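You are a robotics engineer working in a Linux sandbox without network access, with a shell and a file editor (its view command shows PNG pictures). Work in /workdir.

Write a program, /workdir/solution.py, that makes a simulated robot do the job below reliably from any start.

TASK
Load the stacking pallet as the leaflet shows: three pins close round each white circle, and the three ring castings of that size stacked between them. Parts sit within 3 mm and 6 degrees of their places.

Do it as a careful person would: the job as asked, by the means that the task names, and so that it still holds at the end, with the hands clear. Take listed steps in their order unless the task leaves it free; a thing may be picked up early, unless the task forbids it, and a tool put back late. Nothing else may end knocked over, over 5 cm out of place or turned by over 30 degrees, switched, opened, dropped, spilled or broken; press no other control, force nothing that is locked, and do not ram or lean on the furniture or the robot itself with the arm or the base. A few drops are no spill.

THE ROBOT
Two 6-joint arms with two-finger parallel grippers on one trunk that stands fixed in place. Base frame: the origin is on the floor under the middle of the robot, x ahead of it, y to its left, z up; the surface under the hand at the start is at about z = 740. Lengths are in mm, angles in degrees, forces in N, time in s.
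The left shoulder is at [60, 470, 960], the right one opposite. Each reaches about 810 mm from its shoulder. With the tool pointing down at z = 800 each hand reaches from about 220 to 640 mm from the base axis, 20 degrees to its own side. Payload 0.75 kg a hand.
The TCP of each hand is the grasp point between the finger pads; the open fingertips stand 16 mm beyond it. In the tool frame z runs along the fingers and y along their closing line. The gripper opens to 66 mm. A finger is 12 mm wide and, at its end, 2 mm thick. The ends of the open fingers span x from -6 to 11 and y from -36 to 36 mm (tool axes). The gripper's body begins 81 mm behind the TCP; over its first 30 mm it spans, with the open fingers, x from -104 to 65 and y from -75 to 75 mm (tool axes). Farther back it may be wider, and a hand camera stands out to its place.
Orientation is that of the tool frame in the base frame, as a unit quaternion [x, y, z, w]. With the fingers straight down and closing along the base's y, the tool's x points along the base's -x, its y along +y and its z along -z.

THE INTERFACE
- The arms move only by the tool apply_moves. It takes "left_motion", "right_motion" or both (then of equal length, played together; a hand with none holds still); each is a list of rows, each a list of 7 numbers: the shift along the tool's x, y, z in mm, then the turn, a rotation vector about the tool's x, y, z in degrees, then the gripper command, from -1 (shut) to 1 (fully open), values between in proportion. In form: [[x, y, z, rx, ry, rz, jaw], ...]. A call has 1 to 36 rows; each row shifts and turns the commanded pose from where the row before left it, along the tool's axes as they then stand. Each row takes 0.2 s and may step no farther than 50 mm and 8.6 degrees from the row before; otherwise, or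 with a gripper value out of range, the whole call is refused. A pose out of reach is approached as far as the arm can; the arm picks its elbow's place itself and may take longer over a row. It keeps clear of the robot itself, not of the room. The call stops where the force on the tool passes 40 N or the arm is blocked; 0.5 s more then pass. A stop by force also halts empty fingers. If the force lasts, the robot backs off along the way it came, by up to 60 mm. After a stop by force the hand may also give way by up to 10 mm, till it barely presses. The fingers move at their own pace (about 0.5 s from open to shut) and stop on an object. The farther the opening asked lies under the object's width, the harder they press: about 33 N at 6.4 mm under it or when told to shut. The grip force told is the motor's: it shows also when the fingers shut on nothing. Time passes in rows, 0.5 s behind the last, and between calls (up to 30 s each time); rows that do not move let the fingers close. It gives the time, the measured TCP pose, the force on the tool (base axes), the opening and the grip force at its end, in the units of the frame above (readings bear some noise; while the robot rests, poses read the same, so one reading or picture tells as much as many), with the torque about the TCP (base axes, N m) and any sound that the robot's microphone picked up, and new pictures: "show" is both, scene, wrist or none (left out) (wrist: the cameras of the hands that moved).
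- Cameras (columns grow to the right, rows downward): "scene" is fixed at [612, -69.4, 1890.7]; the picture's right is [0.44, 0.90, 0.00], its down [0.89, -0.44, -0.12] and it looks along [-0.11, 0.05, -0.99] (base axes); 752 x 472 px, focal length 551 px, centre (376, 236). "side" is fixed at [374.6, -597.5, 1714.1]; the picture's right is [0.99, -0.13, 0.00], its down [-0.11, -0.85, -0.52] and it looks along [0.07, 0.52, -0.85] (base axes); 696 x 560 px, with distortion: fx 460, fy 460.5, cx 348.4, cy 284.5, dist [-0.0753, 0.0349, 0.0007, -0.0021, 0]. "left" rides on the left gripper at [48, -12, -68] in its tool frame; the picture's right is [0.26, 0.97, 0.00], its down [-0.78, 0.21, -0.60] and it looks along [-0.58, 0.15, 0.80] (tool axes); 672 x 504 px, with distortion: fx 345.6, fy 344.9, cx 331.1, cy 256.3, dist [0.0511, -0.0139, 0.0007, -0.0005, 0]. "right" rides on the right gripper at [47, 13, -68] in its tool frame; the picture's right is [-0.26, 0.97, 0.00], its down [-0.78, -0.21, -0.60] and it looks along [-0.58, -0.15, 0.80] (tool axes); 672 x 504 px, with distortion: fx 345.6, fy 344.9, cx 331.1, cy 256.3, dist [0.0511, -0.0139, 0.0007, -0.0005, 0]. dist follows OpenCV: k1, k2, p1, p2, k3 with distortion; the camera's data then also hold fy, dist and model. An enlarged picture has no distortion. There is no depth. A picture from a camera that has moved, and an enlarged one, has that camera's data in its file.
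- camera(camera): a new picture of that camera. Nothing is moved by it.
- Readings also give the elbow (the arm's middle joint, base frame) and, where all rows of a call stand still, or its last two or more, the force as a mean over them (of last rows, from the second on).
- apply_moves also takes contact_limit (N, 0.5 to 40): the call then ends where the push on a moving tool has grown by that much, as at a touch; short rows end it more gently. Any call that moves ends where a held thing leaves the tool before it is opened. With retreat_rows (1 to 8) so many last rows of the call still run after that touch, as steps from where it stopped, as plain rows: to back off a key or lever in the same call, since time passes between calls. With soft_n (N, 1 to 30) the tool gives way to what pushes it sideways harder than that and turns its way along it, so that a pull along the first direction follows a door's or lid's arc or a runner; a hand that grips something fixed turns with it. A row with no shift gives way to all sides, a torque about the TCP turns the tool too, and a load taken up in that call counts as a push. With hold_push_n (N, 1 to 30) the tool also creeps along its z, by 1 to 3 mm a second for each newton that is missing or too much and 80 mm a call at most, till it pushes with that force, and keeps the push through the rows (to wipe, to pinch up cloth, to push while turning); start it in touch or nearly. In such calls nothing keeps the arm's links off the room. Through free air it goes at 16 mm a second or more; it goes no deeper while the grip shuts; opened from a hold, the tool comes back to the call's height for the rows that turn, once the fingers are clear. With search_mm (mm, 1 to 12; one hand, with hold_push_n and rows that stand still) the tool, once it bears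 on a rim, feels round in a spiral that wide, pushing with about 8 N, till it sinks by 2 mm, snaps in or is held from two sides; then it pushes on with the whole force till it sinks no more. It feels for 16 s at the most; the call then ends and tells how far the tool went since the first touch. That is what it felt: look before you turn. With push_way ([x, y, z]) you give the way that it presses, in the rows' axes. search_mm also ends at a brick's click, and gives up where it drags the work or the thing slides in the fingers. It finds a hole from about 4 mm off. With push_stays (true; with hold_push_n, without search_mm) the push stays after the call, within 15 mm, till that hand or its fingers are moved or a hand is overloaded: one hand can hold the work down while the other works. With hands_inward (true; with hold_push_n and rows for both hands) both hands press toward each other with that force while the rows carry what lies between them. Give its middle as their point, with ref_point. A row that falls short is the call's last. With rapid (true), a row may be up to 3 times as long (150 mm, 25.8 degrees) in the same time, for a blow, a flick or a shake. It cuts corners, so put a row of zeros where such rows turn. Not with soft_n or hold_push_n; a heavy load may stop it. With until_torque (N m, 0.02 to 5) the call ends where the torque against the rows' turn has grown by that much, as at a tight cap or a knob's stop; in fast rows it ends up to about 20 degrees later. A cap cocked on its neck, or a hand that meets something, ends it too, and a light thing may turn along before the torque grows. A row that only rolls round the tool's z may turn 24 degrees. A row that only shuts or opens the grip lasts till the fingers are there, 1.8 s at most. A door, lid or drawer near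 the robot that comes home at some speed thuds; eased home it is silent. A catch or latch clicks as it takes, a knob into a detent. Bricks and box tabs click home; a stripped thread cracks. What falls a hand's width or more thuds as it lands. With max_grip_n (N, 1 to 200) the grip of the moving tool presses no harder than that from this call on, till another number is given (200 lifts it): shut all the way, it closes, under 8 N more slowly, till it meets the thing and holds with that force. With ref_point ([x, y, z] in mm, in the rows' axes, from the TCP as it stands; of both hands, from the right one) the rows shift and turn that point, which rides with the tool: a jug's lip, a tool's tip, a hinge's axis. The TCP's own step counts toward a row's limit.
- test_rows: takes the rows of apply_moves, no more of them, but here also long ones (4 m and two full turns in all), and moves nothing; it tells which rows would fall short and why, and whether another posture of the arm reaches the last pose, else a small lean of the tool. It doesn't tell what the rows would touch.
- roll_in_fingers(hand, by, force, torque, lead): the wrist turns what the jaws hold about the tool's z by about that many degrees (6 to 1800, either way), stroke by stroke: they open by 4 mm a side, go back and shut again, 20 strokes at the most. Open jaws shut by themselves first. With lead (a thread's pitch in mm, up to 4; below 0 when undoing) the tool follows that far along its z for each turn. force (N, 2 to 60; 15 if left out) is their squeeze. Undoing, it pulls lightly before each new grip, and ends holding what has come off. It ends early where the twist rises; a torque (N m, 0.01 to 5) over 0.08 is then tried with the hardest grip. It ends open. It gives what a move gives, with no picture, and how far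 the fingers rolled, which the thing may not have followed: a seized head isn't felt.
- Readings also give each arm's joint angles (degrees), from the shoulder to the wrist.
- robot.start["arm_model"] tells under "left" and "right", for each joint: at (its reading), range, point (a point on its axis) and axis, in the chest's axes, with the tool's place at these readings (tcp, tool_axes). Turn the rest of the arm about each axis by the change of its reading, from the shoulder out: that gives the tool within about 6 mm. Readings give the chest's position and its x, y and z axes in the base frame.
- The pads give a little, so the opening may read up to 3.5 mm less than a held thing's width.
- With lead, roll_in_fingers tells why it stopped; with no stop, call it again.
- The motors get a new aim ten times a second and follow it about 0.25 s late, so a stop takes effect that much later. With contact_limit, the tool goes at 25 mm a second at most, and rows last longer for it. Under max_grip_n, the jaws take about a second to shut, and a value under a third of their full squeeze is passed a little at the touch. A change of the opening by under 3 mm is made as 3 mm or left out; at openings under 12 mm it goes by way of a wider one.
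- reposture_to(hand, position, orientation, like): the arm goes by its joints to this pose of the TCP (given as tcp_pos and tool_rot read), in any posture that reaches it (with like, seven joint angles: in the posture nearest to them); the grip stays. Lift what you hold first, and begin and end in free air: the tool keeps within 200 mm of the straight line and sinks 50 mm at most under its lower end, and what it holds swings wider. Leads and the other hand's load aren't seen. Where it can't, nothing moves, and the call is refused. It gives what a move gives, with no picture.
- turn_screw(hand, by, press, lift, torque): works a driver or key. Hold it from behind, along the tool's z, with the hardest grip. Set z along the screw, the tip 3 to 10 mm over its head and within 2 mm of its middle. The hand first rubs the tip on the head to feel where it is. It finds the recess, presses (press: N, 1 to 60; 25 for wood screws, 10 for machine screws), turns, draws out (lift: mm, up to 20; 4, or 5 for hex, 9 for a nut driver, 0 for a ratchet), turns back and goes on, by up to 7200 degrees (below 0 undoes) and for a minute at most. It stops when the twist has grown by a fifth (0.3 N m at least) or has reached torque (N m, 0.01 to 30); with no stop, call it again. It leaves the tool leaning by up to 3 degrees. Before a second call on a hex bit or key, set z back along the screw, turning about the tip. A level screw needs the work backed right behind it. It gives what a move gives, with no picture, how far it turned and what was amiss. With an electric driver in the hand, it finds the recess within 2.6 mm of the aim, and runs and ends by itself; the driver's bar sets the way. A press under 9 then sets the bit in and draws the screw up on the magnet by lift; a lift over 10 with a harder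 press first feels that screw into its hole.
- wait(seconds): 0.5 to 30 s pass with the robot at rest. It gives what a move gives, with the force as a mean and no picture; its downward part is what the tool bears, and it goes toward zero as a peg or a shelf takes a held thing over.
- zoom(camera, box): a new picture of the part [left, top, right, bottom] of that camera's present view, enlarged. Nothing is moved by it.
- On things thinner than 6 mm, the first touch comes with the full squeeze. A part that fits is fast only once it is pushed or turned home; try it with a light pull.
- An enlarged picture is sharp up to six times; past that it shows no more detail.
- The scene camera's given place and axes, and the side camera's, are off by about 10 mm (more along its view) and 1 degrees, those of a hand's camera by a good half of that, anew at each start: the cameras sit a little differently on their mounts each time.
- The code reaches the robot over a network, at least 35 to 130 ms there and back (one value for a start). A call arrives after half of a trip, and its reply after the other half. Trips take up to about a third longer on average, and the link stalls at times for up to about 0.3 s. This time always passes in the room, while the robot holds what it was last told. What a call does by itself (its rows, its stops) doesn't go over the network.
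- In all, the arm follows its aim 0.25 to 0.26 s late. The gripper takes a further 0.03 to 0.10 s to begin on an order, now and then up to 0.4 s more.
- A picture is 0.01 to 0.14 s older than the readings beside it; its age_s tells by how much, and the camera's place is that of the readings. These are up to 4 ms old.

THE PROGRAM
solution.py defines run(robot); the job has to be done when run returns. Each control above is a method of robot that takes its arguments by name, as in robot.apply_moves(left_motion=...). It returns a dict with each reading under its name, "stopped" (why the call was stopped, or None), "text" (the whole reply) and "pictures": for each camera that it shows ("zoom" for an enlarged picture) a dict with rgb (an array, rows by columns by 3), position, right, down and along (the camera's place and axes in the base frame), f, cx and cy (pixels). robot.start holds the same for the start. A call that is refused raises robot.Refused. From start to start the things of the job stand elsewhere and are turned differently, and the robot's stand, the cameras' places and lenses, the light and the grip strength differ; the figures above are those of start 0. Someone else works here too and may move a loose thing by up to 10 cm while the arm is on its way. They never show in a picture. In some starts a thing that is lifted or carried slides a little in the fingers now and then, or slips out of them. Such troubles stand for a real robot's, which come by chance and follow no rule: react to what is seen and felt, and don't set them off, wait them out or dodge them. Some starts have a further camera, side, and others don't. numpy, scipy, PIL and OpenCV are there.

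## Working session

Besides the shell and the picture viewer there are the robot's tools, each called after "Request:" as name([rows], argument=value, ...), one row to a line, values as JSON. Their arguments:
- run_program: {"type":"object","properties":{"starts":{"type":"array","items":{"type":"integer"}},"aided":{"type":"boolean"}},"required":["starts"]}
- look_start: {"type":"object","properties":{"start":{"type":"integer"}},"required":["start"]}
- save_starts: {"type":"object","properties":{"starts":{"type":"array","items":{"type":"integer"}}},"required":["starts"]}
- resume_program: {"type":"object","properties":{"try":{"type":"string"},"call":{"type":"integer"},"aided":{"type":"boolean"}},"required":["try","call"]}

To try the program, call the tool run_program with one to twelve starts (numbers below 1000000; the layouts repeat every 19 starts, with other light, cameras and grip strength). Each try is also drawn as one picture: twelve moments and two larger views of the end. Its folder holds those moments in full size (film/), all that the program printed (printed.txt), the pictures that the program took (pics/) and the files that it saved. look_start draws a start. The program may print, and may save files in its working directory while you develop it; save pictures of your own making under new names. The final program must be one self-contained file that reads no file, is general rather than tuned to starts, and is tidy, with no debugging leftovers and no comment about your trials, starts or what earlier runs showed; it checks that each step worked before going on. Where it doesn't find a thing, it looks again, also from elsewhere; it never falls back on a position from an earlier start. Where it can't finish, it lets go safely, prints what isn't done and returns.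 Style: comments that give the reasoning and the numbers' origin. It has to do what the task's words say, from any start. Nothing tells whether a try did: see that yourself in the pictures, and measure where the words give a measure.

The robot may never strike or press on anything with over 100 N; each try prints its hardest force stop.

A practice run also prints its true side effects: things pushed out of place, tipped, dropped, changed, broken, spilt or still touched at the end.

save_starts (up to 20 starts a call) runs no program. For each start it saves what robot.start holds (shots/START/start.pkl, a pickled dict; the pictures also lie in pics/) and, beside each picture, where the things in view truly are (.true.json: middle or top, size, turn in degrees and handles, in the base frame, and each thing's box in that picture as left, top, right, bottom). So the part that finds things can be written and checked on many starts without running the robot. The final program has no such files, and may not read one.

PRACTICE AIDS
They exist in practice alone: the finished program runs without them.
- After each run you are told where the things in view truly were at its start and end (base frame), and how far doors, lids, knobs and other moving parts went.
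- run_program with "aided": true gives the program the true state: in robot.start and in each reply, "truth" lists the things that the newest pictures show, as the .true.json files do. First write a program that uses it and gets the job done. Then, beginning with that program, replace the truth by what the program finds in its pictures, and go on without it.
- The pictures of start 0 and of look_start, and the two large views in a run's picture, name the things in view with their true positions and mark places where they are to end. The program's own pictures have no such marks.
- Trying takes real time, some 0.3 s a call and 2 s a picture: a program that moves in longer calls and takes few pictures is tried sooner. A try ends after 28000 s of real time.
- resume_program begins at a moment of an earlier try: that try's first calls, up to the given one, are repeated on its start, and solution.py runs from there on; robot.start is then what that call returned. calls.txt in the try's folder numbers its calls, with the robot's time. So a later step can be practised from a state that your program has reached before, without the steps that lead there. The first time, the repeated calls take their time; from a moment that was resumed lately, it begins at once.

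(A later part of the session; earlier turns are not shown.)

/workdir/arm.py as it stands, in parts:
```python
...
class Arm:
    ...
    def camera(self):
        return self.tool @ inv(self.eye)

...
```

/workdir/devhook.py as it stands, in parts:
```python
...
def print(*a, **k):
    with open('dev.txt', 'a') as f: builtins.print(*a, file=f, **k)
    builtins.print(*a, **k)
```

```bash
cd /workdir && sed -n 290,700p job.py | grep -v '# DEV$' | sed -n '/def pick/,$p'
```

```text
    def pick(self, arm, part, hold, site):
        """Take the part up; False if it has been moved so far that the plan is to be made anew."""
        bench = self.bench
        bench.clear_for(arm)
        arm.jaw = MAX_OPENING
        place = self.turned(arm, part, hold, site, True)[0]
        if site.kind == "block":
            arm.travel(arm.overview(bench.block[:3, 3], yaw_of(place), min(tilt_of(hold), 0.45)))
        else:
            arm.travel(arm.backed(place @ hold))
        site = bench.see_source(arm, part, site, True)
        if norm(bench.place_of(site) - place[:3, 3]) > 30:
            return False

        # Look again from just above: the arm's errors change over the last hand's width.
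        arm.jaw = part.opening(hold, self.gap(site, True))
        place = self.turned(arm, part, hold, site, True)[0]
        arm.travel(shift(Z * (34 if part is PIN else 26)) @ place @ hold)
        site = bench.see_source(arm, part, site, False)
        place = self.lying_pose(site, hold) if site.kind == "lying" else pose(place[:3, :3], bench.place_of(site))
        if lies_flat(site):
            # The arm's height is unsure by 3 mm, so the fingertips go down until they rest lightly beside the pin.
            arm.settle(shift(Z * 7) @ place @ hold, GRIP_POINT, 1.5, 8, 3)
            arm.touch_down(place @ hold)
        elif part is PIN:
            arm.settle(place @ hold, GRIP_POINT, 1.0, 8)
        else:
            # With only 3 mm to spare on either side, fingers that span the ring come in along their length.
            before = shift(Z * 7) @ place @ hold if part.by_wall(hold) else place @ hold @ shift(-Z * 18)
            arm.settle(before, GRIP_POINT, 1.5, 8, 3)
            arm.line(shift(-Z * 3) @ place @ hold, 4, free=False)
        self.close_on(arm, part, hold, site, place)

        gripped = arm.tool
        arm.line(shift(Z * 30) @ gripped, 6, free=False)
        if arm.tool[2, 3] < gripped[2, 3] + 15:
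            # A pin that cants in its hole only wedges harder when pulled.
```

```bash
cd /workdir && grep -n "suppress\|except " solution.py; sed -n '/def views_of/,/def see_stacked/p' solution.py | head -60; for n in 270 272 274 277 278; do ls runs/032_start69/pics/${n}* ; done
```

```text
13:from contextlib import suppress
1041:            except self.robot.Refused:
1063:        except self.robot.Refused:
2228:            except TROUBLES as trouble:
2245:            except TROUBLES as trouble:
2267:                with suppress(*TROUBLES):
2272:                with suppress(Trouble):
2284:    except Trouble as trouble:
    def views_of(self, arm, site):
        """Pictures of a site on the pallet, from where this hand is and then from other sides; each with its arm."""
        pic = arm.look()
        self.see_pallet(arm, pic)
        return chain([(arm, pic)], self.near_views(self.place_of(site), (-45, 0, 45)))

    def see_stacked(self, views, part, site):
runs/032_start69/pics/272_left.json
runs/032_start69/pics/272_left.png
runs/032_start69/pics/274_left.json
runs/032_start69/pics/274_left.png
runs/032_start69/pics/277_left.json
runs/032_start69/pics/277_left.pngls: cannot access 'runs/032_start69/pics/270*': No such file or directory
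ls: cannot access 'runs/032_start69/pics/278*': No such file or directory
```

```bash
cd /workdir && cat > solution.py <<'E'
def run(robot):
    print(robot.start["text"][:1500])
    print("stopped", robot.start["stopped"])
    r = robot.camera(camera="left")
E
```

```text
(no output)
```

Request:
resume_program(try="032_start69", call=272)

```text
start 69: the program ran to its end; ended at 548 s after 1 calls; force stops 1, the hardest at 40 N; side effects: casting large is still touched; picture: runs/033_start69/film.png
truly, at the start (base frame, mm): locating pin middle [322.0, -189.0, 781.0], turned -52.0 degrees; locating pin middle [349.0, -224.0, 781.0], turned -52.0 degrees; locating pin middle [376.0, -259.0, 781.0], turned -52.0 degrees; locating pin middle [356.0, -162.0, 781.0], turned -52.0 degrees; locating pin middle [383.0, -197.0, 781.0], turned -52.0 degrees; locating pin middle [410.0, -232.0, 781.0], turned -52.0 degrees; locating pin middle [391.0, -135.0, 781.0], turned -52.0 degrees; locating pin middle [418.0, -170.0, 781.0], turned -52.0 degrees; locating pin middle [445.0, -205.0, 781.0], turned -52.0 degrees; large ring casting middle [379.0, 192.0, 748.0], turned -81.0 degrees; large ring casting middle [579.0, 420.0, 748.0], turned 11.0 degrees; large ring casting middle [373.0, -394.0, 748.0], turned -8.0 degrees; medium ring casting middle [330.0, 325.0, 748.0], turned -116.0 degrees; medium ring casting middle [592.0, 244.0, 748.0], turned -165.0 degrees; medium ring casting middle [607.0, -391.0, 748.0], turned -38.0 degrees; small ring casting middle [762.0, 381.0, 748.0], turned -85.0 degrees
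truly, at the end (base frame, mm): locating pin middle [495.0, 68.0, 784.0], turned 12.0 degrees; locating pin middle [558.0, -115.0, 784.0], turned -120.0 degrees; locating pin middle [498.0, 32.0, 784.0], turned -88.0 degrees; locating pin middle [495.0, 156.0, 784.0], turned -58.0 degrees; locating pin middle [501.0, -82.0, 784.0], turned -101.0 degrees; locating pin middle [498.0, -44.0, 784.0], turned -104.0 degrees; locating pin middle [571.0, 112.0, 784.0], turned 14.0 degrees; locating pin middle [501.0, -148.0, 784.0], turned -54.0 degrees; locating pin middle [564.0, -6.0, 784.0], turned -130.0 degrees; large ring casting middle [519.0, 112.0, 788.0], turned -162.0 degrees; large ring casting middle [521.0, 112.0, 772.0], turned -56.0 degrees; large ring casting middle [373.0, -394.0, 748.0], turned -9.0 degrees; medium ring casting middle [330.0, 325.0, 748.0], turned -116.0 degrees; medium ring casting middle [592.0, 244.0, 748.0], turned -165.0 degrees; medium ring casting middle [607.0, -391.0, 748.0], turned -38.0 degrees; small ring casting middle [762.0, 381.0, 748.0], turned -85.0 degrees
time: 547.5
left_tcp_pos: [171.3, 661.3, 1041.9]
left_tool_rot: [-0.496, 0.868, 0.002, 0.003]
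left_contact_force: [0.6, -1.3, -2.0]
left_mean force: [1.36, 2.37, 0.37]
left_ft_torque: [0.08, 0.02, 0.04]
left_opening: 66.0
left_finger_force: 0.1
left_joint angles: [-59.8, -26.3, 0.0, 119.0, 0.0, 87.0, -0.3]
left_elbow: [19.9, 401.0, 1255.1]
right_tcp_pos: [405.7, -409.3, 756.0]
right_tool_rot: [-0.479, 0.877, 0.013, -0.008]
right_contact_force: [-0.9, 0.5, 4.1]
right_mean force: [-7.99, -0.84, 13.95]
right_ft_torque: [0.04, -0.13, 0.08]
right_opening: 14.2
right_finger_force: 32.9
right_joint angles: [9.4, 26.2, 0.0, 119.4, 1.8, 35.8, -49.5]
right_elbow: [243.2, -440.0, 1203.0]
right joints allow a turn about the tool's z of: [220.0, -120.0]
chest position: [0.1, 0.0, 959.7]
chest axes: [[1.0, 0.0, 0.0001], [0.0, 1.0, -0.0001], [-0.0001, 0.0001, 1.0]]
stops so far: 1, the hardest at 40 N
stopped in row 1 (right hand): the force on the tool passed its limit at 40 N (the readings are from after the stop); the commanded pose is now the measured one
stopped stopped in row 1 (right hand): the force on the tool passed its limit at 40 N (the readings are from after the stop); the commanded pose is now the measured one
```

```bash
cd /workdir && cp old/final_032.py solution.py && cmp solution.py final.py && echo restored
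```

```text
restored
```

```bash
cd /workdir && ls runs/033_start69 runs/033_start69/pics; grep -n "def turned" -A28 job.py | grep -v '# DEV$'; grep -n "class Ring" -A75 plan.py
```

```text
runs/033_start69:
calls.txt
film
film.png
pics
printed.txt
solution.py

runs/033_start69/pics:
314_left.json
314_left.png
654:    def turned(self, arm, part, hold, site, picking):
655-        """The part's pose at the site, turned to the arm's best heading; and how far above it the hand must stop."""
656-        stance = self.stance(arm, self.bench.ground(site), part, hold, site, picking, 1.45)
657-        if np.isinf(stance.cost):
658-            raise Trouble("the %s hand has no room or reach for the %s" % (arm.name, part.name))
659-        return stance.place, stance.drop
660-
661-    # -- Handling
662-
663-    def pick(self, arm, part, hold, site):
664-        """Take the part up; False if it has been moved so far that the plan is to be made anew."""
665-        bench = self.bench
666-        bench.clear_for(arm)
667-        arm.jaw = MAX_OPENING
668-        place = self.turned(arm, part, hold, site, True)[0]
669-        if site.kind == "block":
670-            arm.travel(arm.overview(bench.block[:3, 3], yaw_of(place), min(tilt_of(hold), 0.45)))
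671-        else:
672-            arm.travel(arm.backed(place @ hold))
673-        site = bench.see_source(arm, part, site, True)
674-        if norm(bench.place_of(site) - place[:3, 3]) > 30:
675-            return False
676-
677-        # Look again from just above: the arm's errors change over the last hand's width.
678-        arm.jaw = part.opening(hold, self.gap(site, True))
679-        place = self.turned(arm, part, hold, site, True)[0]
680-        arm.travel(shift(Z * (34 if part is PIN else 26)) @ place @ hold)
681-        site = bench.see_source(arm, part, site, False)
682-        place = self.lying_pose(site, hold) if site.kind == "lying" else pose(place[:3, :3], bench.place_of(site))
```

View /workdir/runs/033_start69/film.png

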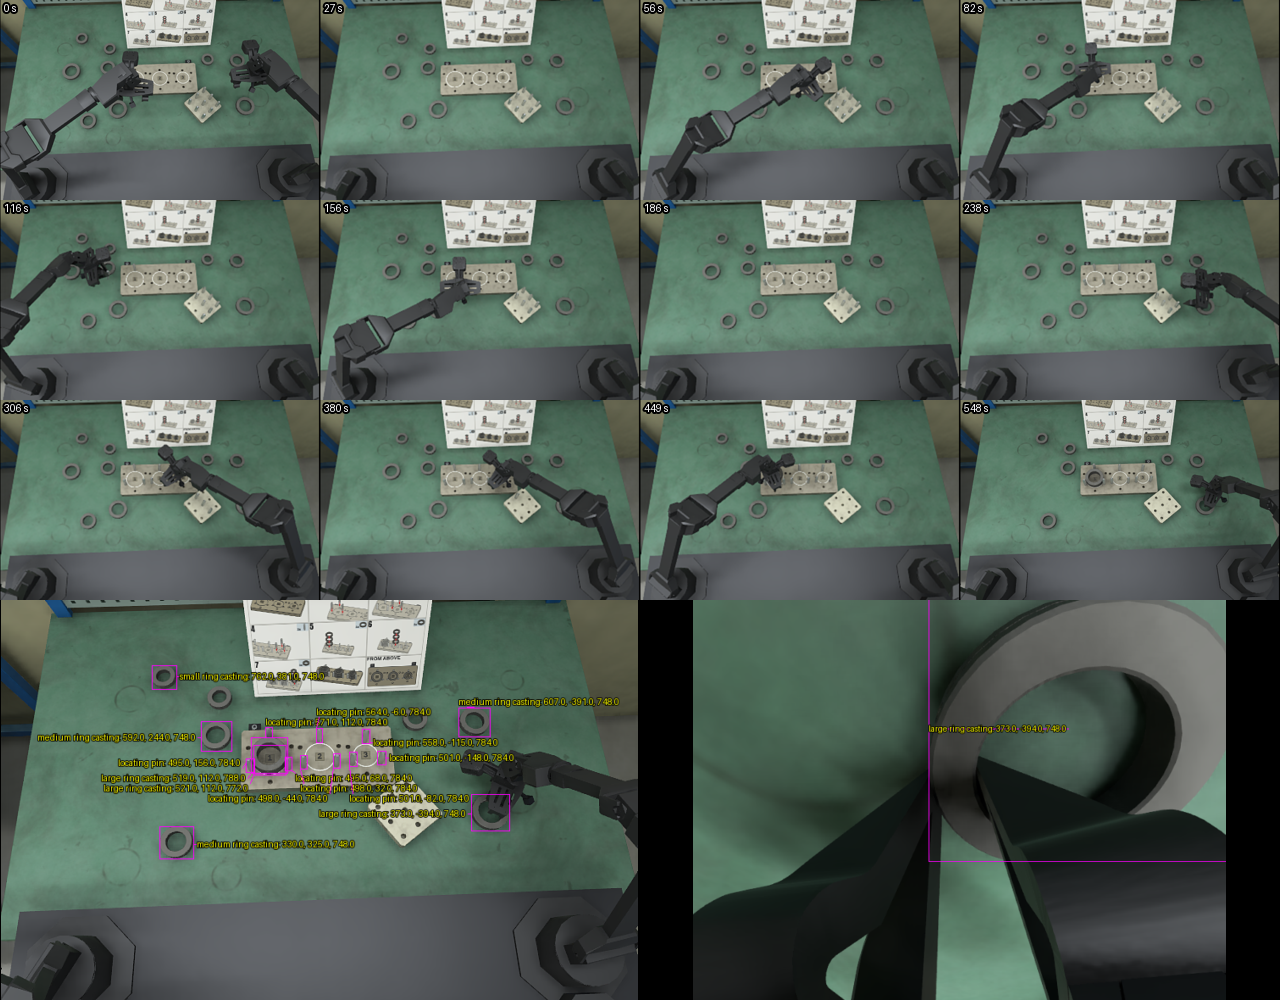

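```bash
cd /workdir && cmp solution.py runs/032_start78/solution.py && echo "identical to the tested file" && python3 -c "import solution; print(solution.run)" && grep -c "DEV\|open(\|pickle\|truth" solution.py; for s in 67 68 69 70 71 72 73 74 75 76 77 78; do echo "$s: $(tr '\n' ';' < runs/032_start$s/printed.txt)"; done
```

```text
identical to the tested file
<function run at 0x7fef7decf560>
0
67: 
68: Setback: the small ring slipped out of the left hand;
69: 
70: 
71: Setback: the large ring slipped out of the left hand;Setback: the medium ring is not where it was;Setback: the medium ring slipped out of the left hand;
72: Setback: the small ring slipped out of the left hand;Setback: the small ring is not where it was;Setback: the small ring slipped out of the right hand;
73: 
74: 
75: Setback: the pin sticks;
76: 
77: 
78: Setback: the small ring slipped out of the left hand;
```

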